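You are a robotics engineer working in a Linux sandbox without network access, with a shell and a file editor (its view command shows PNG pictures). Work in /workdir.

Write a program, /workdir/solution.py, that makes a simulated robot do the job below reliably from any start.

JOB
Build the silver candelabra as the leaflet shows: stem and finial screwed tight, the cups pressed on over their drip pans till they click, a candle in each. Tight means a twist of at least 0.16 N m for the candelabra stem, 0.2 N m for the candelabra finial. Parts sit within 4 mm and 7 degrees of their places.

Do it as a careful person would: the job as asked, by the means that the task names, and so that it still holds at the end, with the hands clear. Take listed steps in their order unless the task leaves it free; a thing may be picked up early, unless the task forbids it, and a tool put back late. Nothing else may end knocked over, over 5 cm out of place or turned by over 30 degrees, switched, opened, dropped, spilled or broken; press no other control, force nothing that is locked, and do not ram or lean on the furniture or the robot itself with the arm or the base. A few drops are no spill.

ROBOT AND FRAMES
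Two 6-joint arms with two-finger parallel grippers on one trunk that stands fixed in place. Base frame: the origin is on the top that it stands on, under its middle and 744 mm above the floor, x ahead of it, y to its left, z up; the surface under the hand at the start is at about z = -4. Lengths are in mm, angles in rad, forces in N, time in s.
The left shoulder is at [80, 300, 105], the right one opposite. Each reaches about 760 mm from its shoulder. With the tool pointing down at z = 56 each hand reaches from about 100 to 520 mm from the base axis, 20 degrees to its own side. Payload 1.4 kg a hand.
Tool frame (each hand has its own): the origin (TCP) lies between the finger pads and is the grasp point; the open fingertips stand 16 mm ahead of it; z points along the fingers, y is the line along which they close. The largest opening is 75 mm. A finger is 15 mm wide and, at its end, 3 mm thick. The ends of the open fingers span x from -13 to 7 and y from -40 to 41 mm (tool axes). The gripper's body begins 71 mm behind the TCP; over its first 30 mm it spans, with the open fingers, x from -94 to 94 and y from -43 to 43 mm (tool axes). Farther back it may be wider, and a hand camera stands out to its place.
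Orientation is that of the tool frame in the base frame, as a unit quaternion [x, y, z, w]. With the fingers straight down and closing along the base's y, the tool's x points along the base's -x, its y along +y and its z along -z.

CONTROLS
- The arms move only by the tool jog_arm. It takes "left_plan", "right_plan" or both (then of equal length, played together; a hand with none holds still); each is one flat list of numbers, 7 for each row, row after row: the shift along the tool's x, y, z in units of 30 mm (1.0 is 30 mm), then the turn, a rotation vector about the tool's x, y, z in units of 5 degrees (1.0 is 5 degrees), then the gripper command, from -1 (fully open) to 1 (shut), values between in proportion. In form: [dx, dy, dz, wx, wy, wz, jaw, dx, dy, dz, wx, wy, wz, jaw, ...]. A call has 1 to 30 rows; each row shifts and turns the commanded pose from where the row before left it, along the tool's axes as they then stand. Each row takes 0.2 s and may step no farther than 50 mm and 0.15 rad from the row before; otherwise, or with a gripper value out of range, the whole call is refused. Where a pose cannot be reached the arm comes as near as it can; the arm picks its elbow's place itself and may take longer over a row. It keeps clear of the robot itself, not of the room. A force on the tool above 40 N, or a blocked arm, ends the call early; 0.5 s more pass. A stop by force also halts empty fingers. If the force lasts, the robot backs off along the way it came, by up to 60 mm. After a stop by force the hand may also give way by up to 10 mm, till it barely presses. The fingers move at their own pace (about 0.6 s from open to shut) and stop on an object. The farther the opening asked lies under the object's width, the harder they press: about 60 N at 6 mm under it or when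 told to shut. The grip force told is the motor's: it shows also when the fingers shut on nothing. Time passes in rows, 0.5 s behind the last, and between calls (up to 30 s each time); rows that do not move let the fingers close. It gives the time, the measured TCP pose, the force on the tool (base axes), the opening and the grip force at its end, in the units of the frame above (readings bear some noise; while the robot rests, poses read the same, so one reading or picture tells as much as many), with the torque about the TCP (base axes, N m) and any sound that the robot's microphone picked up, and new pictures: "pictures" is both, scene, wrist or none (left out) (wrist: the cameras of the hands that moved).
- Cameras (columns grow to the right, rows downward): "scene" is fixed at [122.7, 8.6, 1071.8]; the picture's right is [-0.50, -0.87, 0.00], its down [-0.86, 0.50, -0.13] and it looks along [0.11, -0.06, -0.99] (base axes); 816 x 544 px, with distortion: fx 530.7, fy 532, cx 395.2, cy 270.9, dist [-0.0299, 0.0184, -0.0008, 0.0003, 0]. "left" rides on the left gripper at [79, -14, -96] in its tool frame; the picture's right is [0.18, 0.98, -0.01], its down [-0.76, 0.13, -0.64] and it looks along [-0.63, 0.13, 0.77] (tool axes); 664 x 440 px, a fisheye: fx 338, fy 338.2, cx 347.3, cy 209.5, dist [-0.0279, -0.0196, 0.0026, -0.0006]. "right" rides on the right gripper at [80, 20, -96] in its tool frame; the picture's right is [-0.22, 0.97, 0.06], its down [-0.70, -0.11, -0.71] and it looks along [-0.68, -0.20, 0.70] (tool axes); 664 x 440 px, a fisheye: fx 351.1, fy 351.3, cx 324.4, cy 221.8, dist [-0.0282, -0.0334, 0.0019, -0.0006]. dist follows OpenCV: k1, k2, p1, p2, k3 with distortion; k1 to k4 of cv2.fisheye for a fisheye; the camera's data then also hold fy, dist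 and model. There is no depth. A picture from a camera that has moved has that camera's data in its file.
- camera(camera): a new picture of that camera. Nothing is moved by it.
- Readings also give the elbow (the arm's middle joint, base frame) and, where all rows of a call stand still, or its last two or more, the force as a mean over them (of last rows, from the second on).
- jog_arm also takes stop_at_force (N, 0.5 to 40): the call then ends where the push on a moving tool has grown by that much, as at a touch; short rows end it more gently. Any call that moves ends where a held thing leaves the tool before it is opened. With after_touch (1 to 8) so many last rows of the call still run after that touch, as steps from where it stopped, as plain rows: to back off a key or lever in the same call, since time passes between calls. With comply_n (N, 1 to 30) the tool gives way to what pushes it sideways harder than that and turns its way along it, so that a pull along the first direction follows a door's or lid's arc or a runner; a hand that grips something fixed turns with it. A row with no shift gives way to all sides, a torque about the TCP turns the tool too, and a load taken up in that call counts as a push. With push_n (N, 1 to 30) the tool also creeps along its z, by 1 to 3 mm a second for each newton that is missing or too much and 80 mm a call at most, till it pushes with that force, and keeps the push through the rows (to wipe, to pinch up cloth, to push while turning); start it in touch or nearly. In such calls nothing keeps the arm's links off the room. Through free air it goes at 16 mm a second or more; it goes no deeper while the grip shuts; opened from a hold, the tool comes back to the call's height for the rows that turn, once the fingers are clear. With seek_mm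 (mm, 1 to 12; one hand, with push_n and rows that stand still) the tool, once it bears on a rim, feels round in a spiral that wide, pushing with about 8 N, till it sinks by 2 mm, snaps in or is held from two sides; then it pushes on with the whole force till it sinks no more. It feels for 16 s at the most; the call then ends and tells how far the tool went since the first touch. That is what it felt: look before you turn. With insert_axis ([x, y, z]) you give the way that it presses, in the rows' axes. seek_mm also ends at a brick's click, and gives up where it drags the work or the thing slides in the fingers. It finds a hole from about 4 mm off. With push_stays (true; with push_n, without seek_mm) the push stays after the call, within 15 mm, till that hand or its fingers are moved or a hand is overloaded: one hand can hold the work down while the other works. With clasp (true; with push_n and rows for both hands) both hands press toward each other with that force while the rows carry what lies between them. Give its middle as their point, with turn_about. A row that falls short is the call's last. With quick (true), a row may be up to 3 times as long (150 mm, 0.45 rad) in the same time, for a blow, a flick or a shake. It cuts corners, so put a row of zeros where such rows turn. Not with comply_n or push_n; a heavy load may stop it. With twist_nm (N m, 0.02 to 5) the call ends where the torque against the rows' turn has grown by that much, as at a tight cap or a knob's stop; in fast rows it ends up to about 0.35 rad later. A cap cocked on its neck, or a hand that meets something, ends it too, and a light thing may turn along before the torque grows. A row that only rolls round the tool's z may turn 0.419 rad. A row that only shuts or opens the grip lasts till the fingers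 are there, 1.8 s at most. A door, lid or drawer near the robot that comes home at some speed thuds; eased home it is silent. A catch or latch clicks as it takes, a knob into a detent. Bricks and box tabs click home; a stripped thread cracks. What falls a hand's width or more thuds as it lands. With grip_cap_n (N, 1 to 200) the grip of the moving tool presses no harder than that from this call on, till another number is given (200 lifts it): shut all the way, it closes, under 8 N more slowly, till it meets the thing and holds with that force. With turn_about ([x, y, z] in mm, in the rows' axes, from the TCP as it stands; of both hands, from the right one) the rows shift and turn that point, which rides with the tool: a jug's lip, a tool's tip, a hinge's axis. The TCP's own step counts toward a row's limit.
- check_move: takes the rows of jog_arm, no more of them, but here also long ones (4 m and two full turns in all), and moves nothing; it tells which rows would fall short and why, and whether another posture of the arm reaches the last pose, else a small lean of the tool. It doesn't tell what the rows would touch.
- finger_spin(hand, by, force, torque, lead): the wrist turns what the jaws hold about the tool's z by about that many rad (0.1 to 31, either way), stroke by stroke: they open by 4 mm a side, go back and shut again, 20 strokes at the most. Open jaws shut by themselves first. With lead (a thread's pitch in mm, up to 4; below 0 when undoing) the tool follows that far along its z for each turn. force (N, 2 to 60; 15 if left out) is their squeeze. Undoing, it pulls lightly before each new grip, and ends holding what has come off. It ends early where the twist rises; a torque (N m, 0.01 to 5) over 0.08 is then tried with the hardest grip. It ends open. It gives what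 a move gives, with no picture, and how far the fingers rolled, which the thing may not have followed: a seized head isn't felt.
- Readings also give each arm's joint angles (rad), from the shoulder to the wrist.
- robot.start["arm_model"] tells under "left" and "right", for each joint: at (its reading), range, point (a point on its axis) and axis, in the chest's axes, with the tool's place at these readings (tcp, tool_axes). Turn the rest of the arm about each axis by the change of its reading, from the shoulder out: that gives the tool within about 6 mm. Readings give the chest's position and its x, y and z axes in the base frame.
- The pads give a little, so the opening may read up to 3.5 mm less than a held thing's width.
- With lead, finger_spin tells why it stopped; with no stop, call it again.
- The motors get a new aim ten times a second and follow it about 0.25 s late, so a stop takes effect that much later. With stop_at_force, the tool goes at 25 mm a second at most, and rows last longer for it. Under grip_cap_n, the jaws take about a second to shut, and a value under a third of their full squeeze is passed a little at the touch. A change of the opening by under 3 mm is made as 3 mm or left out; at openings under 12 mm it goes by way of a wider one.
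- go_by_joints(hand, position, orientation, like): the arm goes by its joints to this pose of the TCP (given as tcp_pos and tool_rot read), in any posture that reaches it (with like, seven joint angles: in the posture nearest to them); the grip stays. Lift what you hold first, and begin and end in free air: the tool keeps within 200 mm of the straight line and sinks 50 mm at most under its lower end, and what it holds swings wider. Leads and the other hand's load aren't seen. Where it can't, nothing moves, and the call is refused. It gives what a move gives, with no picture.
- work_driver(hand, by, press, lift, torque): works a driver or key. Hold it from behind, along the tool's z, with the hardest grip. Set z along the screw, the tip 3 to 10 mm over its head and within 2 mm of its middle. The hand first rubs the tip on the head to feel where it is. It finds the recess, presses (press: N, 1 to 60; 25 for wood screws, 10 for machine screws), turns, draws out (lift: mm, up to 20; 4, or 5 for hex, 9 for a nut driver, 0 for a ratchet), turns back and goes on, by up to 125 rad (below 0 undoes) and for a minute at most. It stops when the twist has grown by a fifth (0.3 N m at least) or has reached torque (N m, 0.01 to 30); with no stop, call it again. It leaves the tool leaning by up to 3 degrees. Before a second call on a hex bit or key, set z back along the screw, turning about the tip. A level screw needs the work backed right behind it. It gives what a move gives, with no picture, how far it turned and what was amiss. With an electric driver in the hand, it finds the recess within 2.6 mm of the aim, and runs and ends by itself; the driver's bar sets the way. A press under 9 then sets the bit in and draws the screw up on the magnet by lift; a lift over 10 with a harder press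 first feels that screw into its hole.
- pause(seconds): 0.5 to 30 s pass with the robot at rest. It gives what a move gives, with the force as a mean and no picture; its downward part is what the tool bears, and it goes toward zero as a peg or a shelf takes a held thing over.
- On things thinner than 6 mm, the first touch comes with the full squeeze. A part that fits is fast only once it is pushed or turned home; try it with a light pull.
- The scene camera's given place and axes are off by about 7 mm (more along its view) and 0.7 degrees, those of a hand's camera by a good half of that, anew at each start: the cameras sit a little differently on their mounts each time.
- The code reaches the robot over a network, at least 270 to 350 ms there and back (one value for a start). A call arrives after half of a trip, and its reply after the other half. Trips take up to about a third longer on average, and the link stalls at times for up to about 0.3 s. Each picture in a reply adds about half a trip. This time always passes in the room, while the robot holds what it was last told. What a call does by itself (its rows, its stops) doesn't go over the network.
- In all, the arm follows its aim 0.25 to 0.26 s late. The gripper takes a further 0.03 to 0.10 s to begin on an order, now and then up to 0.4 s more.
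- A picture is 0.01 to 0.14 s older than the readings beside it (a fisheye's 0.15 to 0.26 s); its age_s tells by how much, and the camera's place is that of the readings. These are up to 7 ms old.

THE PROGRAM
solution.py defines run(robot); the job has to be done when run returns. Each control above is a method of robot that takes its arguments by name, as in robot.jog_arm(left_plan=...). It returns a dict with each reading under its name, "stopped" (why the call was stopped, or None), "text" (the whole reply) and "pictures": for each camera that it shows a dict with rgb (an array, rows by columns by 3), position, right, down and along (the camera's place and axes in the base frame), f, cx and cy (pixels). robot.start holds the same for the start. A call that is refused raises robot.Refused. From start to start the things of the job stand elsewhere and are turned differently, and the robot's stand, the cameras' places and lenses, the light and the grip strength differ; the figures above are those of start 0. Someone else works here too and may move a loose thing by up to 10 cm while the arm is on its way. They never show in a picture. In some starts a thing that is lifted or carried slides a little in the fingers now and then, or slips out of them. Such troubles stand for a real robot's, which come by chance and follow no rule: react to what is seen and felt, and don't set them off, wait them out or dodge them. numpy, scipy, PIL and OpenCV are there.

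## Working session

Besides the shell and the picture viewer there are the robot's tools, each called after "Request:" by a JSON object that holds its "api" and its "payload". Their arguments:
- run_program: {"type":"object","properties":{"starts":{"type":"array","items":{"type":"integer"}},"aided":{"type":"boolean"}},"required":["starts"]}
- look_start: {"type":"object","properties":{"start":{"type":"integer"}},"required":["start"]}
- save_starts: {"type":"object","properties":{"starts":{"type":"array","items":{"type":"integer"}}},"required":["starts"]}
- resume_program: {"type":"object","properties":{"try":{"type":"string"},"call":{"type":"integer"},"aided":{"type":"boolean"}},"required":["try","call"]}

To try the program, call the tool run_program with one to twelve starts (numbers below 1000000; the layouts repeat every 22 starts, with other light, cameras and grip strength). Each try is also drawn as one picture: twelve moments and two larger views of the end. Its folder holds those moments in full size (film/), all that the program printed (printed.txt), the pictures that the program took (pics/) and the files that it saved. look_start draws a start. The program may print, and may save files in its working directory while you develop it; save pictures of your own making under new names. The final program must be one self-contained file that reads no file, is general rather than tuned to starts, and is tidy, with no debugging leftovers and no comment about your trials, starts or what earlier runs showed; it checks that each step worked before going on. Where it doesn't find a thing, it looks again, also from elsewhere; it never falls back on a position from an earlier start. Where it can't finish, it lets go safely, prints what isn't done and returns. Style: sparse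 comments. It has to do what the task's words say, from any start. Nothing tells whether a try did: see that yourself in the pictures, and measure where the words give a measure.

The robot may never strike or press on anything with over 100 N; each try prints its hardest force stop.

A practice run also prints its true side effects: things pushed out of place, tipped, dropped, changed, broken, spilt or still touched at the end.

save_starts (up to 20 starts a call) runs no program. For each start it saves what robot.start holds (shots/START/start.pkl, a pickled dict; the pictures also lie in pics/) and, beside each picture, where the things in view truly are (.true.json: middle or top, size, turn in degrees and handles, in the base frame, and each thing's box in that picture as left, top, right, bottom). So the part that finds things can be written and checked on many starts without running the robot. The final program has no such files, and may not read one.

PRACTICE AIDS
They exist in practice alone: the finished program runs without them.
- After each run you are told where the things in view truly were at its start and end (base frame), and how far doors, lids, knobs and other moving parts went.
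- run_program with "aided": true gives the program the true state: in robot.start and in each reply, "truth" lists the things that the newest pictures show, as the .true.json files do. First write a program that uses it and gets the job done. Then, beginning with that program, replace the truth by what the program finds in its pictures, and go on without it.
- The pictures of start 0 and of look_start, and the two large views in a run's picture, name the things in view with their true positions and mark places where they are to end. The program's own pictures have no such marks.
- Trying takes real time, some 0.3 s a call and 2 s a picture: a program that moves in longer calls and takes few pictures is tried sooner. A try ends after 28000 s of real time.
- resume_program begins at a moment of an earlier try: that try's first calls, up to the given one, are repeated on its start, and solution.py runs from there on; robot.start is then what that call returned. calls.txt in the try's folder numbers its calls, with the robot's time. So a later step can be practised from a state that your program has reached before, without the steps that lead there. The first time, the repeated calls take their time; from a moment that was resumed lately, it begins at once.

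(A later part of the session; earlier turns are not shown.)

```bash
cd /workdir && cat src/40_robot.py
```

```text
# ---------------------------------------------------------------- moving a soft arm

STIFFNESS = np.array([80, 80, 80, 10, 10, 10]) * 1000.0
FRICTION = np.array([0.33, 1.0, 0.9, 0.75, 0.7, 0.55]) * DEG
SLACK = np.array([0.16, 0.05, 0.05, 0.09, 0.15, 0.23]) * DEG
FLEX = np.array([0, 0.06, 0, 0.5, 0.3, 0]) * DEG / 1000
SCATTER = np.array([0.08, 0.25, 0.25, 0.2, 0.2, 0.15]) * DEG
SUBSETS = np.array(list(itertools.product((0, 1), repeat=6)))
HAND_WEIGHT, HAND_CENTRE = 10.8, (-31, 0, -112)


class Arm(Chain):
    """Paths are given in true joint angles; the aim is set ahead of them by friction and load."""

    def __init__(self, name, robot):
        super().__init__(name)
        self.robot, self.other, self.cast = robot, None, np.zeros(3, np.float32)
        self.part, self.hold, self.width, self.next_postures, self.sounds = None, None, 0.0, [], ""
        self.read(robot.start)
        self.aim, self.drive, self.bias, self.aim_known = self.reading.copy(), np.zeros(6), np.zeros((2, 6)), True
        self.offset, self.flex, self.jaw, self.grip_cap = np.zeros(6), FLEX, 75.0, 200
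        self.correction = np.zeros(3)
        self.mount = inv(self.forward(self.reading)) @ View(robot.start["pictures"][name]).pose

    def read(self, reply):
        self.reply = reply
        self.reading = np.delete(reply[self.name + "_joint angles"], 2)
        self.opening = reply[self.name + "_opening"]
        self.force = np.array(reply.get(self.name + "_mean force", reply[self.name + "_ft_force"]))
        self.torque = np.array(reply[self.name + "_ft_torque"])
        self.sounds += str(reply.get("heard") or "")

    def correct(self, error):
        """Takes the hand to be that much off where the joints put it, while it stays about here."""
        self.root, self.correction = shifted(self.root, error), self.correction + error

    def check_hold(self):
        if self.part is not None and self.opening < max(0.4 * self.width, self.width - 17):
            part, self.part = self.part, None
            raise Lost(part, self.pose()[:3, 3])

    def load(self, q):
        if self.part is None:
            return np.zeros(6)
        return -self.part.weight * self.jacobian(q, apply(self.hold, self.part.balance))[:, 2]

    def bend(self, q):
        return self.flex * (self.load(q) - HAND_WEIGHT * self.jacobian(q, HAND_CENTRE)[:, 2])

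    def joints(self):
        wound = np.clip((self.aim - self.reading) / (0.5 * DEG), -1, 1)
        return self.reading + self.offset + self.bend(self.reading) - SLACK * wound

    def pose(self):
        return self.forward(self.joints())

    def aim_for(self, q, drive, push=0.0, point=(0, 0, 0)):
        torque = -self.load(q) - push * self.jacobian(q, point)[:, 2]
        lead = torque / STIFFNESS + drive * FRICTION + ((1 - drive) * self.bias[0] + (1 + drive) * self.bias[1]) / 2
        return q - self.offset - self.bend(q) + lead + SLACK * np.clip(lead / (0.5 * DEG), -1, 1)

    def send(self, aims, rest=2, **options):
        """Plays the aims, one row each unless the step is too long for that."""
        path = [self.aim]
        for aim in np.clip(np.reshape(aims, (-1, 6)), LOW - 0.01, HIGH + 0.01):
            if not np.abs(self.inverse(self.forward(aim)) - aim).max() < 1e-3:
                raise Failed("the pose is out of reach")
            step = inv(self.forward(path[-1])) @ self.forward(aim)
            count = int(max(norm(step[:3, 3]) / 46, norm(rotvec(step[:3, :3])) / 0.138)) + 1
            path += list(np.linspace(path[-1], aim, count + 1)[1:])
        path = np.array(path + path[-1:] * rest)
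        T = self.forward(path)
        steps = inv(T[:-1]) @ T[1:]
        rows = columns(steps[:, :3, 3] / 30, rotvec(steps[:, :3, :3]) / (5 * DEG), [1 - self.jaw / 37.5]).round(9)
        for start in range(0, len(rows), 30):
            last = min(start + 30, len(rows))
            plan = {self.name + "_plan": rows[start:last].ravel().tolist()}
            self.read(self.robot.jog_arm(**plan, **(options if last == len(rows) else {})))
            self.aim = path[last]
            trouble = self.reply["stopped"] or next((v for k, v in self.reply.items() if "out of reach" in k), None)
            if trouble:
                self.aim, self.drive, self.aim_known = self.reading.copy(), np.zeros(6), False
            self.check_hold()
            if trouble:
                raise Failed(f"the {self.name} arm stopped: {trouble}")

    def follow(self, path, push=0.0, point=(0, 0, 0), rest=2, **options):
        if play(np.asarray(path)).min() < -0.04:
            raise Failed("the path is out of reach")
        aims = []
        for before, q, force in zip([self.joints(), *path], path, np.broadcast_to(push, len(path))):
            self.drive = np.clip(self.drive + (q - before) / (0.1 * DEG), -1, 1)
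            aims.append(self.aim_for(q, self.drive, force, point))
        self.send(aims, rest, **options)

    def line(self, goal, pace=12.0, start=None):
        """Joint path along a straight line, in rows of about that many mm."""
        start = self.pose() if start is None else start
        length = max(norm((goal - start)[:3, 3]), 200 * norm(rotvec(goal[:3, :3] @ start[:3, :3].T)))
        return list(self.inverse(straight(start, goal, int(length / pace) + 1)))

    def rows_through(self, corners):
        """A joint path through the corners, cut into rows that slow down at both ends."""
        if not np.isfinite(corners).all():
            raise Failed("the path is out of reach")
        Q = np.vstack([corners[:1]] + [np.linspace(a, b, 30)[1:] for a, b in zip(corners, corners[1:])])
        T = self.forward(Q)
        steps = inv(T[:-1]) @ T[1:]
        length = np.max([norm(steps[:, :3, 3]) / 40, norm(rotvec(steps[:, :3, :3])) / 0.125,
                         np.abs(np.diff(Q, axis=0)).max(1) / 0.16], axis=0)
        s = np.r_[0, np.cumsum(length + 1e-9)]
        pace = np.r_[0.5, np.ones(int(s[-1])), 0.6, 0.25]
        at = np.cumsum(pace) / pace.sum() * s[-1]
        return list(np.stack([np.interp(at, s, q) for q in Q.T], 1))

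    def learn(self, wanted, stuck=False):
        """After a move through free air, adapts the lead of each joint in the direction it went."""
        change = 0.6 * (wanted - self.joints()) + 0.3 * DEG * self.drive * stuck
        self.bias = np.clip(self.bias + change * [self.drive < -0.9, self.drive > 0.9], -1.5 * DEG, 1.5 * DEG)

    def trim(self, goal, point=(0, 0, 0), tolerance=(1, 1, 2, 2, 2, 2.5), tries=5):
        """Brings a point of the tool within so many mm and degrees, moving as few joints as will do."""
        scale = np.array(tolerance) * [1, 1, 1, DEG, DEG, DEG]
        for _ in range(tries):
            q, T = self.joints(), self.pose()
            error = np.r_[apply(goal, point) - apply(T, point), rotvec(goal[:3, :3] @ T[:3, :3].T)] / scale
            parts = self.jacobian(q, point) / scale * SUBSETS[..., None]
            steps = np.linalg.solve(parts @ parts.swapaxes(1, 2) + 30 * np.eye(6), (parts @ error)[..., None])
            misses = norm((steps * parts).sum(1) - error) ** 2 + ((SCATTER[:, None] * parts) ** 2).sum((1, 2))
            step = steps[misses.argmin(), :, 0]
            if norm(error) < 1 or not step.any():
                return
            self.drive, before = np.where(step == 0, 0.4 * self.drive, np.sign(step)), self.reading
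            self.send([self.aim_for(q + step, self.drive)], rest=2)
            self.learn(q + step, np.abs(self.reading - before) < 0.03 * DEG)

    def relax(self):
        self.drive = np.zeros(6)
        self.send([self.aim_for(self.joints(), self.drive)], 1)

    def grip(self, opening, force=None, rest=1):
        self.jaw = float(np.clip(opening, 0, 75))
        options = {} if force in (None, self.grip_cap) else {"grip_cap_n": force}
        self.grip_cap = force or self.grip_cap
        self.send([], rest, **options)

    def settle(self):
        """Rows are relative and their sum drifts; this tells the arm its aim outright."""
        T = inv(self.root) @ self.forward(self.aim)
        try:
            self.read(self.robot.go_by_joints(
                hand=self.name, position=T[:3, 3].tolist(), like=np.insert(self.aim, 2, 0).tolist(),
                orientation=Rotation.from_matrix(T[:3, :3]).as_quat().tolist()))
            self.aim_known = True
        except self.robot.Refused:
            self.send([], 2)
```

```bash
cd /workdir && cat src/70_hands.py
```

```text
# ---------------------------------------------------------------- looking round

LOOKOUTS = ((-0.1, 1.75, 1.44, 2.1, -1.88), (0.12, 1.27, 1.35, 1.05, 1.95),
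            (-0.3, 1.66, 1.43, 1.44, 0.15), (0.1, 1.35, 1.43, 1.25, -0.7))
SWEEP = {"left": np.linspace(1.2, -0.8, 12), "right": np.linspace(1.2, -1.5, 16)}


class Eyes:
    def __init__(self, robot):
        self.arms = [Arm(name, robot) for name in SIDE]
        self.arms[0].other, self.arms[1].other = self.arms[::-1]
        self.room, self.ground, self.doubt = Room(self.arms), None, None

    def look(self, arm):
        arm.send([], 1, pictures="wrist")
        view = View(arm.reply["pictures"][arm.name])
        view.arm, view.pose = arm, arm.pose() @ arm.mount
        view.joints, view.openings = [arm.joints(), arm.other.joints()], [arm.opening, arm.other.opening]
        view.clutter = robot_in(view)
        return view

    def move(self, arm, q):
        arm.correct(-arm.correction)
        for tried in range(3):
            if not arm.aim_known:
                arm.settle()
            try:
                path = arm.rows_through(self.room.route(arm, q, tried))
                arm.bias *= np.exp(-2 * norm(q - arm.joints()))
                arm.follow(path, rest=0)
                arm.settle()
                return arm.learn(q)
            except Lost:
                raise
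            except Failed:
                if tried == 2:
                    raise

    def reach(self, arm, tool):
        arm.correct(-arm.correction)
        self.move(arm, arm.inverse(tool))

    def park(self, arm):
        arm.next_postures = arm.other.next_postures = []
        if np.abs(arm.joints() - PARKED).max() > 0.1:
            self.move(arm, PARKED)

    def sweep(self):
        views = []
        for arm in self.arms:
            self.park(arm)
            arm.grip(14, 200, rest=1)
        for arm in self.arms:
            for k, turn in enumerate(SWEEP[arm.name]):
                q = np.r_[turn, LOOKOUTS[k % 4]]
                if self.room.clearance(arm, q[None], arm.opening, now=True)[0] > 1.5:
                    with contextlib.suppress(Failed):
                        self.move(arm, q)
                        views.append(self.look(arm))
            self.park(arm)
        return views

    def peek(self, point, count=2, near=200, steep=0.9):
        """Views of a point from near by, from above and from different sides."""
        views = []

        def rate(eyes):
            way = unit(eyes - point)
            alike = sum(np.maximum(0.6 - norm(way - unit(v.eye - point)), 0) for v in views)
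            line = point + (eyes - point)[:, None] * np.linspace(0.12, 0.7, 12)[:, None]
            blocked = (self.room.distance(line, 20, self.room.parts + self.room.fixtures) < 10).any(1)
            return norm(eyes - point) / 150 + 4 * np.maximum(np.abs(steep - way[:, 2]) - 0.1, 0) + 4 * alike + 2 * blocked

        for _ in range(count):
            options = []
            for arm in self.arms:
                if norm(point - arm.base) < 950:
                    Q, _, cost = self.room.viewpoints(arm, point, rate, near, near + 260, now=False)
                    options += [(c, arm, q) for c, q in zip(cost[:1], Q)]
            if options:
                _, arm, q = min(options, key=first)
                with contextlib.suppress(Failed):
                    self.park(arm.other)
                    self.move(arm, q)
                    views.append(self.ground.register(self.look(arm)))
        return views

    def built(self):
        return [p for p in self.room.parts if p.placed]

    def missing(self):
        return {kind: count - sum(p.kind == kind for p in self.room.parts) for kind, count in NEEDED.items()}

    def explore(self):
        room, views = self.room, self.sweep()
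        self.ground = ground = Ground(self.arms, views, calibrate(self.arms, views))
        spots = table_grid(STEP, 0)[..., :2]
        from_arms, from_trays = (np.min([norm(spots - p[:2]) for p in points], 0) for points in (
            [a.base for a in self.arms], [np.array([300, -150]), *(p.centre for p in ground.trays)]))
        self.doubt = np.float32(0.4 * grown(ground.covered([], 190), -10) + 0.3 * footprint(ground.mats, -20) + ~grown(ground.top, 20)
                                + np.maximum(from_arms - 620, 0) / 600 + np.maximum(from_trays - 380, 0) / 400)
        room.fixtures, chart = ground.fixtures, Chart(ground, views)
        room.parts, unsure = chart.search(NEEDED, room.fixtures, self.doubt)
        room.set_map(ground.table, ground.heights(room.parts + unsure))
        self.seek(chart, [p.centre for p in unsure if self.missing()[p.kind]], self.doubt, 14)
        room.set_map(ground.table, ground.heights(room.parts))

    def seek(self, chart, hints, doubt, patience):
        """Has a closer look at the likeliest spots till nothing is missing."""
        room, spots = self.room, table_grid(STEP, 0)[..., :2]
        seen, chart.bodies = np.zeros(doubt.shape, bool), [p.body for p in room.parts if p.top > room.table + 60]
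        for _ in range(patience):
            if not any(self.missing().values()):
                break
            hints = [h for h in hints if not seen[map_cell(h)] and all(norm(h - p.centre) > 20 for p in room.parts)]
            promise = chart.glints(room.parts + room.fixtures, doubt) + 0.35 * np.exp(-blur(chart.sums[1, ..., 3], 8) / 0.3)
            spot = hints.pop(0)[:2] if hints else spots.reshape(-1, 2)[np.argmax(promise - 2 * seen)]
            for view in self.peek(np.r_[spot, room.table + 15]):
                chart.add(view)
            away = norm(spots - spot)
            seen |= away < 60
            room.parts += chart.search(self.missing(), room.parts + room.fixtures, np.minimum(doubt, 0.1) + (away > 130), 14)[0]

    def examine(self, part):
        """Has a closer look at a loose part."""
        chart, part.examined = Chart(self.ground, []), True
        chart.views = self.peek(part.centre, 3)
        if chart.views and chart.merit(part, [p for p in self.room.parts + self.room.fixtures if p is not part]) < 0.95:
            raise Lost(part, part.centre)

    def find_again(self, where):
        """Looks for what is missing: round that point, then all over the table."""
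        room, chart = self.room, Chart(self.ground, [], [p.body for p in self.room.parts if p.placed])
        for view in self.peek(np.r_[where[:2], room.table + 15], 3, 270):
            chart.add(view)
        doubt = self.doubt + np.maximum(norm(table_grid(STEP, 0)[..., :2] - where[:2]) - 130, 0) / 500
        for patience in (2, 12):
            found, unsure = chart.search(self.missing(), room.parts + room.fixtures, doubt, 40)
            room.parts += found
            self.seek(chart, [p.centre for p in unsure if self.missing()[p.kind]], doubt, patience)
            if patience == 12 or not any(self.missing().values()):
                return
            doubt = self.doubt
            for view in self.sweep():
                chart.add(self.ground.register(view))


# ---------------------------------------------------------------- handling parts

class Hands(Eyes):
    def neighbours(self, *parts):
        return [p.body for p in self.room.parts + self.room.fixtures if p not in parts and gaps(parts[0], p).min() < 120]

    def pick(self, arm, part, grasp):
        grasps = GRASPS[part.kind]
        self.park(arm.other)
        arm.jaw = grasps.opening[grasp[0]]
        self.reach(arm, part.pose @ grasps.poses[grasp] @ BACK)
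        view = self.look(arm)
        pose, score = fit([view], *part.body, freedom([3.5, 3.5, 1.2], [1.5, 1.5, 4]), self.neighbours(part))
        if score < 0.8 * PLAIN[part.kind]:
            raise Lost(part, part.centre)
        arm.correct(part.centre - apply(pose, part.shape.centre))
        part.pose = shifted(pose, arm.correction)
        tool = part.pose @ grasps.poses[grasp]
        arm.follow(arm.line(tool @ frame(p=-22 * UP), 8) + arm.line(tool, 6, tool @ frame(p=-22 * UP)), rest=1)
        arm.trim(tool, (0, 0, 10), (2, 2, 1.5, 3, 3, 3), 2)
        arm.grip(0, grasps.force, rest=3)
        if not 0.85 * grasps.width[grasp[0]] - 2 < arm.opening < grasps.width[grasp[0]] + 5:
            self.let_go(arm, grasps.opening[grasp[0]])
            raise Lost(part, part.centre)
        arm.part, arm.hold, arm.width = part, inv(arm.pose()) @ part.pose, arm.opening
        arm.hold[1, 3] -= apply(arm.hold, grasps.poses[grasp][:3, 3])[1]
        part.placed, part.seat = False, None
        lifted = shifted(arm.pose(), lift_for(part) * UP)
        arm.follow(arm.line(lifted, 7) + (arm.line(tool @ BACK, 12, lifted) if lift_for(part) < 20 else []))
        self.find_hold(arm, self.look(arm), 2)

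    def find_hold(self, arm, view, doubt=1.0):
        """Sees how the part sits between the fingers; if it has slid, tries more widely."""
        part, tool = arm.part, arm.pose()
        part.pose, best = tool @ arm.hold, 0.6 * PLAIN[part.kind]
        for turn in (0, 0, -15, 15, -32, 32, -55, 55):
            free = freedom(doubt * np.array([1.5, 0.6, 1.5]), doubt * np.array([1.2, 3, 1.2]), tool[:3, :3])
            hold = turned(arm.hold, about(1, turn * DEG), 8 * UP)
            pose, score = fit([view], part.shape, tool @ hold, free, [p.body for p in self.built()], apply(inv(hold), 8 * UP))
            if score > best:
                part.pose = pose
            if score > max(best, PLAIN[part.kind]):
                break
            best, doubt = max(best, 1.15 * score, 0.9 * PLAIN[part.kind]), 3
        arm.hold = inv(tool) @ part.pose

    def let_go(self, arm, opening=None):
        opening = opening or arm.opening + (10 if arm.opening < 12 else 16)
        arm.part = None
        arm.relax()
        arm.grip(opening)
        arm.follow(arm.line(arm.pose() @ BACK, 9))

    def turn_for(self, arm, pose, lift=30 * UP, extra=lambda tools: 0, roughly=False):
        """Picks, of the part's equal turns, the one in which the arm best brings it to that pose."""
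        count = GRASPS[arm.part.kind].poses.shape[1]
        holds = frame(about(2, np.arange(count) * 2 * np.pi / count)) @ inv(arm.hold)
        cost = hold_costs(self.room, arm, arm.part, pose, lift, holds=holds[None], roughly=roughly)[0] + extra(pose @ holds)
        arm.hold = inv(holds[cost.argmin()])
        return cost.min()

    def put_down(self, arm, pose):
        part = arm.part
        self.reach(arm, shifted(pose, 30 * UP) @ inv(arm.hold))
        self.find_hold(arm, self.look(arm))
        tool = pose @ inv(arm.hold)
        arm.follow(arm.line(shifted(tool, 7 * UP), 6))
        arm.trim(shifted(tool, 7 * UP), tolerance=(6, 6, 3, 2, 2, 2), tries=2)
        path = arm.line(shifted(arm.pose(), (tool[2, 3] - 2 - arm.pose()[2, 3]) * UP), 2.5)
        arm.follow(path, np.linspace(0, 1 + part.weight, len(path)))
        part.pose = shifted(pose, (arm.pose() - tool)[:3, 3] * [1, 1, 0])
        self.let_go(arm)
        part.pose, score = fit([self.look(arm)], *part.body, freedom([5, 5, 1], [2, 2, 8]), self.neighbours(part))
        if score < PLAIN[part.kind]:
            raise Lost(part, part.centre)
```

```bash
cd /workdir && cat src/80_joining.py
```

```text
# ---------------------------------------------------------------- putting parts together

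# For each kind: where it sits on its host, how deep it goes in, how far above its place
# it comes to rest by itself, the height of its lower end, and whether that end is a peg.
JOINTS = {"stem": ((0, 0, 34), 13.5, 5.5, 0, False),
          "hub": ((0, 0, 85), 18.7, 0, 0, False),
          "finial": ((0, 0, 22), 11.5, 6.5, 0, False),
          "arm": ((SOCKET_RADIUS, 0, 22), 19.8, 0, -19.8, True),
          "pan": ((ARM_SPAN, 0, 23.5), 16.2, 0, 0, False),
          "cup": ((ARM_SPAN, 0, 25.8), 13.9, 3, 0, False),
          "candle": ((0, 0, 20), 18, 0, 0, True)}
HOVER, PITCH = 22.0, 1.25


class Seat:
    def __init__(self, kind, host, turn=0.0):
        place, self.depth, self.proud, end, self.peg = JOINTS[kind]
        self.kind, self.host, self.tip = kind, host, end * UP
        self.offset = frame(about(2, turn)) @ frame(p=place)

    @property
    def pose(self):
        return self.host.pose @ self.offset

    @property
    def mouth(self):
        return apply(self.pose, self.tip + self.depth * UP)

    @property
    def lift(self):
        """Where the part waits before it goes in; the arms keep away from the finial."""
        return self.pose[:3, :3] @ [8 * (self.kind == "arm"), 0, self.depth + HOVER + 12 * (self.kind == "hub")]

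    def ghost(self):
        part = Part(self.kind, self.pose)
        part.seat, part.placed = self, True
        return part

    def miss(self, pose):
        """Where the part's lower end is, seen from where it belongs."""
        return apply(inv(self.pose) @ pose, self.tip) - self.tip


class Fitter(Hands):
    def hidden(self, arm, seat, tools):
        """The cost of tool poses whose camera does not see the joint well."""
        cameras = (tools @ arm.mount).reshape(-1, 4, 4)
        eyes, others = cameras[:, :3, 3] + seat.depth * UP, [p for p in self.built() if p.top > seat.mouth[2] + 8]
        line = seat.mouth + (eyes - seat.mouth)[:, None] * np.linspace(0.08, 0.8, 12)[:, None]
        gap = self.room.distance(line, 10, [p for p in others if p is not seat.host]).min(1)
        return (np.clip((6 - gap) / 3, 0, 3) + 3 * np.maximum(-unit(eyes - seat.mouth)[:, 2] - 0.1, 0)).reshape(tools.shape[:-2])

    def anchor(self, view, seat, doubt, others=()):
        """Corrects where the view's hand is thought to be by where it sees the seat. Returns the score."""
        built = self.built()
        near = [p for p in built if p is seat.host or p.shape.distance(apply(inv(p.pose), [seat.mouth]))[0] < 20]
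        axes = between(UP, unit(seat.mouth - view.eye))
        for group, shift in ((built, 3 * doubt), (near, 1.5)):
            hiding = [*others, *(p.body for p in built if p not in group)]
            change, score = fit([view], [p.body for p in group], np.eye(4), freedom([shift, shift, shift / 3], 0.3, axes),
                                hiding, seat.mouth, thin=1 + len(group) // 4)
            error = seat.mouth - apply(change, seat.mouth)
            if score > 0.12:
                view.pose = shifted(view.pose, error)
                view.arm.correct(error)
        return score

    def refit(self, views, free):
        """Finds the whole candelabra again after it may have shifted."""
        built = self.built()
        change, score = fit(views, [p.body for p in built], np.eye(4), free, centre=built[0].pose[:3, 3])
        for part in built:
            part.pose = change @ part.pose
        return score

    def watch(self, arm, seat):
        """Brings the other hand's camera to where it sees the joint from the side."""
        helper, focus = arm.other, seat.mouth
        tool = seat.pose @ frame(p=seat.depth * UP) @ inv(arm.hold)
        own = unit(apply(tool, arm.mount[:3, 3]) - focus)
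        seated = seat.pose @ inv(arm.hold)
        arm.next_postures = [q for q in arm.inverse(np.array([seated, seated @ BACK])) if play(q) > -0.5]

        def rate(eyes):
            way = unit(eyes - focus)
            return norm(eyes - focus) / 150 + 4 * (way @ own) ** 4 + 4 * (way[:, 2] - 0.5) ** 2

        Q, eyes, cost = (a[:60] for a in self.room.viewpoints(helper, focus, rate))
        if not len(Q):
            return None
        points = np.vstack([apply(tool @ arm.hold, arm.part.shape.sparse), apply(seat.host.pose, seat.host.shape.sparse)])
        weights = np.exp(-norm(points - focus) / 20)
        bodies = [*hand_bodies(tool, arm.opening), (Balls(*arm_balls(arm, arm.joints())), np.eye(4)),
                  *(p.body for p in self.built() if p is not seat.host)]
        hidden = [np.average(concealed(points, eye, bodies + hand_bodies(helper.forward(q), helper.opening), 3),
                             weights=weights) for q, eye in zip(Q, eyes)]
        self.move(helper, Q[np.argmin(cost + 8 * np.array(hidden))])
        return helper

    def gauge(self, arm, helper, seat, doubt=1.0):
        """Measures the held part against its seat."""
        part, views = arm.part, [self.look(a) for a in (arm, helper) if a]
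        self.find_hold(arm, views[0], doubt)
        scores = [self.anchor(view, seat, doubt, [(part.shape, arm.pose() @ arm.hold)]) for view in views]
        if max(scores) < 0.14:
            raise Lost(seat.host, seat.host.centre)
        part.pose = arm.pose() @ arm.hold
        if helper and scores[1] > 0.14:
            tip, across = apply(part.pose, seat.tip), 0.7 if scores[0] > 0.14 else 3
            free = freedom([across, across, 3], [2, 2, 0.7], between(UP, unit(tip - views[0].eye)))
            part.pose = fit([v for v, s in zip(views, scores) if s > 0.14], *part.body, free, self.neighbours(part), seat.tip)[0]
            arm.correct(apply(part.pose, seat.tip) - tip)
            arm.hold = inv(arm.pose()) @ part.pose

    def engage(self, arm, helper, seat, tried):
        """Lands the part tilted a little short of the mouth and slides it till its edge catches."""
        def tool(aside, height, leaning):
            where = seat.tip + aside + (seat.depth + height) * UP
            lean = rotation(np.cross(UP, way) * (7 if seat.peg else -7) * DEG * leaning)
            return seat.pose @ frame(lean, where) @ frame(p=-seat.tip) @ inv(arm.hold)

        def tip():
            return apply(arm.hold, seat.tip)

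        def here():
            return seat.miss(arm.pose() @ arm.hold) - seat.depth * UP

        def go(path, push):
            arm.follow(arm.inverse(np.array(path)), push, tip(), rest=1)

        ways = []
        for turn in (-45, 45, 0, -90, 90) if seat.kind == "arm" else range(0, 360, 45):
            way = about(2, turn * DEG)[:, 0]
            Q = arm.inverse(np.array([tool(-3 * way, 4, 1), tool(4 * way, -5, 1)]))
            cost = strain(Q).max()
            if cost < 99:
                cost += crowding(self.room.clearance(arm, Q, arm.opening, self.built()).min() - 0.5)
            ways.append((cost + sum(1 + way @ old for old in tried) + len(ways) / 100, way))
        way = min(ways, key=first)[1]
        tried.append(way)

        for height in (24, 3.5) if seat.kind == "hub" and len(tried) == 1 else (3.5,):
            start = tool(-2.5 * way * (seat.kind != "hub"), height, 1)
            arm.follow(arm.line(start, 5))
            arm.learn(arm.inverse(start))
            arm.trim(start, tip(), (2, 2, 2, 3, 3, 3), 2)
        self.gauge(arm, helper, seat, 0.6)
        arm.trim(tool(-2.5 * way, 3, 1), tip())
        self.report(arm, seat, "start")
        for depth in (2, 4, 6):
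            go([tool(-2.5 * way, h, 1) for h in np.linspace(here()[2], -depth, 5)[1:]], [0, 0, 0.5, 1.2])
            if here()[2] < 0.7:
                break
        self.report(arm, seat, "landed")
        for steps in ((-2.5, -1.5, -0.5, 0.5, 1.5), (2.5, 3.5), (4.5, 5.5), (6.5, 7.5)):
            if here()[2] < -3.5 or here() @ way > 1 + len(tried) / 2:
                break
            go([tool(s * way, 1 - depth, 1) for s in steps], 1.8)
            self.report(arm, seat, "slid")
        aside, height = here() * [1, 1, 0], here()[2]
        aside *= min(1, 3 / norm(aside))
        go([tool(aside + 2 * (1 - t) * way, height - 1 - 3 * t, 1 - t) for t in np.linspace(0, 1, 7)[1:]], 2)
        self.report(arm, seat, "upright")
        if here()[2] < -2.8 and norm(here()[:2]) < 9:
            return True
        arm.follow(arm.line(tool(here() * [1, 1, 0], 6, 0), 4), rest=0)
        return False

    def sink(self, arm, seat, push=3.0):
        """Pushes the engaged part down, rocking it where it sticks. Returns how high it stays."""
        rocking = 0
        for _ in range(12):
            before = seat.miss(arm.pose() @ arm.hold)
            t = np.linspace(0, 1, 13 if rocking else 5)[1:, None]
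            circle = np.c_[np.cos(3 * np.pi * t), np.sin(3 * np.pi * t), 0 * t] * np.minimum(1, 5 * t * (1 - t) * 1.5)
            step = np.clip(before[2] - seat.proud + 1, 1, 3 if rocking else 7)
            poses = frame(rotation(circle * rocking * 2 * DEG), seat.tip + before - step * t * UP) @ frame(p=-seat.tip)
            arm.follow(arm.inverse(seat.pose @ poses @ inv(arm.hold)), push + rocking, apply(arm.hold, seat.tip), 1)
            self.report(arm, seat, f"sink {rocking}")
            height = seat.miss(arm.pose() @ arm.hold)[2]
            if height < before[2] - 1.2:
                rocking = 0
            elif height < seat.proud + 1.5 or rocking == 2:
                break
            else:
                rocking += 1
            if height < -4:
                break
        return height

    def press(self, arm, seat):
        """Pushes the held cup ever harder till it clicks."""
        for force in (6, 10, 14, 18, 22, 25, 28, 31):
            if "snap" in arm.sounds or "click" in arm.sounds:
                break
            arm.drive = np.zeros(6)
            arm.follow([arm.joints()] * 3, force, apply(arm.hold, seat.tip))
            self.report(arm, seat, f"press {force}")
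        for share in (0.5, 0):
            arm.follow([arm.joints()] * 2, share * force, apply(arm.hold, seat.tip))
        return "snap" in arm.sounds or "click" in arm.sounds

    def insert(self, arm, seat):
        """Brings the held part to its seat, puts it in and lets go."""
        part, tried = arm.part, []
        arm.correct(-arm.correction)
        if self.turn_for(arm, seat.pose, seat.lift, functools.partial(self.hidden, arm, seat)) > 25:
            raise Failed(f"the {part.kind} sits badly in the fingers")
        self.reach(arm, shifted(seat.pose, seat.lift) @ inv(arm.hold))
        helper, arm.sounds = self.watch(arm, seat), ""
        self.gauge(arm, helper, seat)
        for _ in range(6):
            if not self.engage(arm, helper, seat, tried):
                continue
            self.sink(arm, seat)
            self.gauge(arm, helper, seat)
            self.report(arm, seat, "seen")
            miss = seat.miss(part.pose)
            if norm(miss[:2]) < 3.5 and miss[2] < seat.depth - 3.5:
                break
            arm.follow(arm.line(shifted(arm.pose(), (seat.depth + 6 - miss[2]) * UP), 4))
        else:
            raise Failed(f"the {part.kind} does not go in")
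        if miss[2] > seat.proud + 2.5:
            self.sink(arm, seat, 5)
        part.fast = part.kind == "cup" and self.press(arm, seat)
        self.let_go(arm)
        self.check_seat(part, seat, [self.look(a) for a in (arm, helper) if a])

    def check_seat(self, part, seat, views):
        """Sees how the part has come to sit."""
        part.placed, part.pose = False, seat.pose @ frame(p=(not part.fast) * seat.proud * UP)
        views = [view for view in views if self.anchor(view, seat, 1, [part.body]) > 0.14] or views
        part.pose, score = fit(views, *part.body, freedom([0.7, 0.7, 3], [2.5, 2.5, 3]), self.neighbours(part), seat.tip)
        if score < 0.7 * PLAIN[part.kind]:
            raise Lost(part, part.centre)
        miss, askew = seat.miss(part.pose), tilt(inv(seat.pose) @ part.pose)
        if not part.fast and (norm(miss[:2]) > 3 or miss[2] > seat.proud + 3 or askew > (6 + seat.proud) * DEG):
            raise Failed(f"the {part.kind} does not sit right")
        part.placed, part.seat = True, seat

    def grip_for_turning(self, part):
        """The arm, the grasp and the widest range of headings through which it can turn the part."""
        grasps, options = GRASPS[part.kind], []
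        for arm, k in itertools.product(self.arms, range(grasps.proper.sum())):
            turns = heading(part.centre - arm.base) - np.arange(-180, 180, 5) * DEG
            tools = frame(about(2, turns), part.seat.pose[:3, 3] + 3 * UP) @ grasps.poses[k, 0]
            Q = arm.inverse(tools)
            good = strain(Q) < 0.6
            if good.any():
                good[good] = self.room.clearance(arm, Q[good], grasps.width[k] + 14) > 1
            for run, in ndimage.find_objects(ndimage.label(good)[0]):
                span = np.arange(run.start, run.stop)[max(0, (run.stop - run.start - 36) // 2):][:36]
                if len(span) > 5 and strain(arm.inverse(tools[span[len(span) // 2]] @ BACK)) < 3:
                    options.append((len(span) - 4 * grasps.cost[k], arm, k, turns[span[:-1]]))
        if not options:
            raise Stuck(f"no hand can turn the {part.kind}")
        return max(options, key=first)[1:]

    def screw(self, part):
        """Turns the part stroke by stroke till the twist has stopped two strokes in a row."""
        arm, k, turns = self.grip_for_turning(part)
        grasps, seat, middle = GRASPS[part.kind], part.seat, turns[len(turns) // 2]
        height, stops, now = np.clip(seat.miss(part.pose)[2], 0, 8), 0, middle

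        def tool(turn):
            return frame(about(2, turn), seat.pose[:3, 3] + height * UP) @ grasps.poses[k, 0]

        def swing(start, end, push=0.0, **options):
            arm.follow(arm.rows_through(arm.inverse(tool(np.linspace(start, end, 14)))), push, rest=0, **options)

        self.park(arm.other)
        arm.jaw = grasps.width[k] + 14
        self.reach(arm, tool(middle) @ BACK)
        if self.anchor(self.look(arm), seat, 1) < 0.14:
            raise Lost(seat.host, seat.host.centre)
        arm.follow(arm.line(tool(middle), 10), rest=0)
        for _ in range(int(10 * 2 * np.pi / np.ptp(turns))):
            swing(now, turns[0])
            arm.settle()
            arm.grip(0, 200)
            if abs(arm.opening - grasps.width[k]) > 4:
                self.let_go(arm, grasps.width[k] + 20)
                raise Lost(part, part.centre)
            try:
                swing(turns[0], turns[-1], 1.5, twist_nm=0.25)
                stops = 0
            except Failed:
                stops += "torque" in (arm.reply["stopped"] or "")
                start = arm.pose()
                self.report(arm, seat, "stop")
                if stops:
                    arm.follow([arm.inverse(turned(start, about(2, -t * DEG), seat.pose[:3, 3])) for t in (1, 2, 3, 3, 4, 5, 6)])
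                self.report(arm, seat, "more")
                arm.relax()
            now = turns[np.argmin(norm(arm.inverse(tool(turns)) - arm.joints()))]
            self.report(arm, seat, f"stroke {(turns[0] - now) / DEG:.0f}")
            height = max(0, height - (turns[0] - now) / (2 * np.pi) * PITCH)
            arm.grip(grasps.width[k] + 14)
            if not arm.aim_known:
                arm.settle()
            if stops == 2:
                break
        swing(now, middle)
        arm.follow(arm.line(tool(middle) @ BACK, 10))
        part.fast, part.pose, view = stops == 2, seat.pose, self.look(arm)
        self.refit([view], freedom([3, 3, 0], [0, 0, 10 * (part.kind == "finial")]))
        self.check_seat(part, seat, [view])
        part.fast &= seat.miss(part.pose)[2] < 2
        if not part.fast:
            raise Failed(f"the {part.kind} is not tight")
        part.pose = seat.pose
```

```bash
cd /workdir && cat src/90_planning.py
```

```text
# ---------------------------------------------------------------- planning

HOSTS = {"stem": "foot", "hub": "stem", "finial": "hub", "arm": "hub", "pan": "arm", "cup": "arm", "candle": "cup"}
STAGE = {kind: k for k, kind in enumerate(["foot", *HOSTS])}
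STEADY = {"arm": [80, -80], "cup": [0, 77], "pan": [0], "candle": [0]}
DETOUR = 3.0


def seats_for(kind, parts, hub_turn=0.0):
    """The seats for that kind, each with the part that sits in it."""
    turns = np.arange(4) * np.pi / 2 if kind == "arm" else [hub_turn * (kind == "hub")]
    seats = [Seat(kind, host, turn) for host in parts if host.placed and host.kind == HOSTS[kind] for turn in turns]
    return [(seat, next((p for p in parts if p.kind == kind and norm(seat.miss(p.pose) * [1, 1, 0.4]) < 14), None)) for seat in seats]


def steady(kind):
    """Some of the poses in which a part can be left lying or standing."""
    poses = resting(kind)[0]
    angles = np.round(np.arctan2(poses[:, 2, 1], poses[:, 2, 2]) / DEG)
    return np.vstack([poses[angles == a][::max(1, (angles == a).sum() // 12)] for a in STEADY.get(kind, RESTS[kind])])


class Stops:
    """Poses to set a part down in on its way. Their costs are rough till they come into question."""

    def __init__(self, room, part, poses, fees, wanted):
        self.room, self.part, self.poses, self.fees, self.wanted = room, part, poses, fees, wanted
        self.costs, self.exact = None, np.zeros(len(poses), bool)

    def cost(self, pose, roughly):
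        return np.float32([hold_costs(self.room, arm, self.part, pose, 30 * UP, self.wanted, roughly=roughly).min(-1) for arm in self.room.arms])

    def best(self, source, goal):
        """The cost by way of the best stop, its pose, and the cost of each hold there."""
        if self.costs is None:
            self.costs = np.array([self.cost(pose, True) for pose in self.poses])
        while True:
            there, onward = ((self.costs + end[:, self.wanted]).min((1, 2)) for end in (source, goal))
            total = there + np.minimum(onward, HOPELESS) + self.fees
            k = total.argmin()
            if self.exact[k]:
                costs = np.full(source.shape, np.inf)
                costs[:, self.wanted] = self.costs[k]
                return total[k], self.poses[k], costs
            self.costs[k], self.exact[k] = self.cost(self.poses[k], False), True


class Builder(Fitter):
    def __init__(self, robot):
        super().__init__(robot)
        self.grudges, self.hub_turn = {kind: np.zeros((2, len(g.cost))) for kind, g in GRASPS.items()}, 0.0

    def looking_ahead(self, kind):
        """The room as it will be once all parts of that kind are on."""
        parts = self.built()
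        for stage in list(HOSTS)[:STAGE[kind]]:
            parts += [seat.ghost() for seat, sitter in seats_for(stage, parts, self.hub_turn) if sitter is None]
        return self.room.imagining(parts + [p for p in self.room.parts if STAGE[p.kind] > STAGE[kind] and not p.placed])

    def pick_costs(self, part):
        grasps = GRASPS[part.kind]
        costs = np.array([hold_costs(self.room, arm, part, part.pose, lift_for(part) * UP) for arm in self.arms])
        return costs + (np.where(grasps.proper, 0.3, 1) * grasps.cost + self.grudges[part.kind])[..., None]

    def seat_costs(self, seat, part):
        grasps = GRASPS[seat.kind]
        costs = np.full((2, len(grasps.cost)), np.inf)
        for arm, row in zip(self.arms, costs):
            cost = hold_costs(self.room, arm, part, seat.pose, seat.lift, grasps.proper, margin=0.09)
            cost[cost < np.inf] += self.hidden(arm, seat, seat.pose @ grasps.poses[grasps.proper][cost < np.inf])
            row[grasps.proper] = (cost + cost ** 2 / 4).min(-1)
        return costs + 0.7 * grasps.cost

    def outlook(self, hub_turn):
        """How hard the seats will be to reach with the hub turned like that."""
        self.hub_turn, total = hub_turn, 0
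        for kind in ("hub", "arm", "pan", "candle"):
            with self.looking_ahead(kind):
                total += sum(min(self.seat_costs(p.seat, p).min(), HOPELESS) for p in self.built() if p.kind == kind)
        return total

    def free_poses(self, part):
        """Poses in which the part can rest on a free spot of the table, and a fee for each."""
        room, spots = self.room, table_grid(STEP, 0)[..., :2]
        taken = footprint([p for p in room.parts + room.fixtures if p is not part], 2) | ~grown(self.ground.top, -50)
        away = norm(spots - self.built()[0].centre[:2])
        taken |= np.kron(room.heights > 0, np.ones((4, 4), bool)) | (away < 95)
        space, reaches = ndimage.distance_transform_edt(~taken) * STEP, [norm(spots - arm.base[:2]) for arm in self.arms]
        fee = (np.maximum(part.shape.radius + 45 - space, 0) / 25) ** 2 + np.maximum(100 - spots[..., 0], 0) / 40 + away / 600
        rests, poses, fees = steady(part.kind), [], []
        for reach in reaches * 3 + [np.maximum(*reaches)] * 3:
            cell = np.unravel_index(np.argmin(fee + ((reach - 340) / 130) ** 2), fee.shape)
            poses += list(shifted(rests, [*spots[cell], room.table]))
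            fees += [DETOUR + fee[cell]] * len(rests)
            fee[norm(spots - spots[cell]) < 70] += 20
        return poses, np.array(fees)

    def stops(self, part, ends):
        wanted = np.unique([np.argsort(end, axis=1)[:, :40] for end in ends])
        return Stops(self.room, part, *self.free_poses(part), wanted)

    def carry(self, part, picks, place, costs):
        """Takes the part to a seat or to a pose on the table."""
        grasps = GRASPS[part.kind]
        total = picks + costs[..., None]
        if total.min() == np.inf:
            raise Stuck(f"no hand can move the {part.kind}")
        side, *grasp = np.unravel_index(total.argmin(), total.shape)
        alike = np.exp(-4 * ((grasps.poses[:, 0] - grasps.poses[grasp[0], 0])[:, :3, :3] ** 2).sum((1, 2)))
        self.grudges[part.kind][side] += 0.3 + alike
        self.pick(self.arms[side], part, tuple(grasp))
        if isinstance(place, Seat):
            self.insert(self.arms[side], place)
        else:
            self.set_down(self.arms[side], place)
        self.grudges[part.kind][:] = 0

    def set_down(self, arm, pose=None):
        arm.correct(-arm.correction)
        if pose is None or self.turn_for(arm, pose) > 15:
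            poses, fees = self.free_poses(arm.part)
            best = np.argsort([self.turn_for(arm, pose, roughly=True) for pose in poses] + fees)[:20]
            pose = poses[min(best, key=lambda k: self.turn_for(arm, poses[k]) + fees[k])]
            self.turn_for(arm, pose)
        self.put_down(arm, pose)

    def set_aside(self, part, picks):
        source, proper = picks.min(-1), np.where([GRASPS[part.kind].proper] * 2, GRASPS[part.kind].cost, np.inf)
        self.carry(part, picks, *self.stops(part, [source, proper]).best(source, proper)[1:])

    def make_room(self, kind):
        """Moves a part away that would be hard to get at under the growing candelabra. Tells if it did."""
        for part in self.room.parts:
            if not part.placed and STAGE[part.kind] >= STAGE[kind] + (NEEDED[kind] == 1) and norm(part.centre - self.built()[0].centre) < 260:
                with self.looking_ahead(part.kind):
                    later = self.pick_costs(part).min()
                if later > 4 and (picks := self.pick_costs(part)).min() < min(later - 3, 8):
                    self.set_aside(part, picks)
                    return True
        return False

    def unblock(self, part, cost):
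        """Moves a neighbour away that keeps the hand from the part. Tells if it did."""
        near = [p for p in self.room.parts if p is not part and not p.placed and norm(p.centre - part.centre) < 220]
        near, options = sorted(near, key=lambda p: norm(p.centre - part.centre) - p.top)[:5], []
        for group in [*itertools.combinations(near, 1), *itertools.combinations(near, 2)]:
            with self.room.imagining([p for p in self.room.parts if p not in group]):
                options.append((self.pick_costs(part).min() + DETOUR * len(group), group))
        for total, group in sorted(options, key=first)[:4]:
            picks, other = min(((self.pick_costs(p), p) for p in group), key=lambda o: o[0].min())
            if total + picks.min() < cost:
                self.set_aside(other, picks)
                return True
        return False

    def next_move(self, kind):
        """The first step of the easiest way to seat all parts of that kind: a part, its next place, the costs there."""
        seats, sitters = zip(*seats_for(kind, self.room.parts, self.hub_turn))
        sources = {p: self.pick_costs(p).min(-1) for p in self.room.parts if p.kind == kind and not p.placed}
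        every, others = frozenset(range(len(seats))), [p for p in self.room.parts if p.kind != kind]

        @functools.cache
        def goal(k, filled):
            with self.room.imagining(others + [seats[j].ghost() for j in filled]):
                return self.seat_costs(seats[k], seats[k].ghost())

        @functools.cache
        def way(part, k, filled):
            source, end = sources[part], goal(k, filled)
            direct = ((source + end).min(), seats[k], end)
            return direct if direct[0] <= DETOUR + source.min() + end.min() else min(direct, stops.best(source, end), key=first)

        @functools.cache
        def plan(loose, filled, may_shift):
            options = []
            for k in every - filled if loose else ():
                for part in {sitters[k]} & loose or loose:
                    cost, *place = way(part, k, filled)
                    rest = plan(loose - {part}, filled | {k}, True)[0]
                    options.append((min(cost, 999) * (1 + len(loose) / 50) + rest, part, *place))
                # A lying arm can be put in from one side only, so it may have to go by way of another socket.
                for j in filled if may_shift and kind == "arm" and sitters[k] not in loose else ():
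                    if not self.resting_on(sitters[j]):
                        cost = DETOUR + 1 + (goal(j, filled - {j}) + goal(k, filled - {j})).min()
                        rest = plan(loose, filled - {j} | {k}, False)[0]
                        options.append((cost + rest, sitters[j], seats[k], goal(k, filled - {j})))
            return min(options, key=first, default=(0,))

        taken = frozenset(k for k in every if sitters[k] and sitters[k].placed)
        ends = [*sources.values(), *(goal(k, filled - {k}) for k in every for filled in (taken, every))]
        stops = self.stops(next(iter(sources)), ends)
        return plan(frozenset(sources), taken, True)[1:]

    def install(self, kind):
        part, place, costs = self.next_move(kind)
        picks = self.pick_costs(part)
        if not (part.placed or part.examined) and (picks.min() > 2 or part.merit < 1.15):
            self.examine(part)
        elif picks.min() < 4 or not self.unblock(part, picks.min()):
            self.carry(part, picks, place, costs)

    def resting_on(self, host):
        direct = [p for p in self.built() if p.seat and p.seat.host is host]
        return direct + [p for part in direct for p in self.resting_on(part)]

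    def inspect(self):
        """Finds the candelabra again, and gives up the parts that are no longer on it."""
        built = self.built()
        views = self.peek(np.mean([p.centre for p in built], 0), 3, 260, 0.6)
        if self.refit(views, freedom([4, 4, 0.5], [0, 0, 6 * (len(built) > 2)])) < 0.15:
            foot, away = built[0], norm(table_grid(STEP, 0)[..., :2] - built[0].centre[:2])
            views += self.peek(foot.centre, 3, 300)
            for found in sum(Chart(self.ground, views).search({"foot": 1}, self.room.fixtures, np.float32(away > 190)), [])[:1]:
                shift = (found.centre - foot.centre) * [1, 1, 0]
                for part in built:
                    part.pose = shifted(part.pose, shift)
            self.refit(views, freedom([2, 2, 0.5], [0, 0, 20 * (len(built) > 2)]))
        for part in built[1:]:
            if fit(views, *part.body, freedom(1.5, 1.5), self.neighbours(part))[1] < 0.6 * PLAIN[part.kind]:
                self.room.parts = [p for p in self.room.parts if p not in [part, *self.resting_on(part)]]

    def next_kind(self):
        return next((kind for kind in HOSTS if sum(p.kind == kind for p in self.built()) < NEEDED[kind]), None)

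    def recover(self, trouble):
        if isinstance(trouble, Lost) and not trouble.part.placed and trouble.part in self.room.parts:
            self.room.parts.remove(trouble.part)
        for arm in self.arms:
            if not arm.aim_known:
                arm.settle()
            if arm.part is not None:
                self.park(arm.other)
                with contextlib.suppress(Failed):
                    arm.follow(arm.line(shifted(arm.pose(), 25 * UP), 6))
                self.set_down(arm)
        if not isinstance(trouble, Lost) or trouble.part.placed or trouble.where[2] > self.room.table + 70:
            self.inspect()
        if any(self.missing().values()):
            self.find_again(trouble.where if isinstance(trouble, Lost) else self.built()[0].centre)

    def build(self):
        self.explore()
        if self.missing()["foot"]:
            raise Stuck("the foot is not to be found")
        trouble, failures = None, 0
        for _ in range(150):
            try:
                if trouble:
                    self.recover(trouble)
                trouble, kind = None, self.next_kind()
                slack = [p for p in self.built() if p.kind in ("stem", "finial") and not p.fast]
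                if kind in ("stem", "hub") and not slack:
                    self.hub_turn = min(np.arange(6) * np.pi / 12, key=self.outlook)
                if slack:
                    self.screw(slack[0])
                elif kind is None:
                    self.inspect()
                    if self.next_kind() is None:
                        return
                elif all(p.placed for p in self.room.parts if p.kind == kind):
                    failures += 8
                    raise Failed(f"a {kind} is not to be found")
                elif not self.make_room(kind):
                    self.install(kind)
            except Failed as error:
                print(error)
                trouble, failures = error, failures + 1
            if failures > 30:
                break
        raise Stuck("too much has gone wrong")

    def withdraw(self):
        for arm in self.arms:
            with contextlib.suppress(Failed):
                if arm.part is not None:
                    self.set_down(arm)
        for arm in self.arms:
            with contextlib.suppress(Failed):
                self.park(arm)


def run(robot):
    builder = Builder(robot)
    try:
        builder.build()
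        print("The candelabra is built.")
    except (Stuck, Failed, robot.Refused) as error:
        done = [p.kind for p in builder.built() if p.fast or p.kind not in ("stem", "finial", "cup")]
        left = [f"{count - done.count(kind)} {kind}" for kind, count in NEEDED.items() if done.count(kind) < count]
        print(f"Stopped, as {error}. Not done: {', '.join(left)}.")
    builder.withdraw()
```

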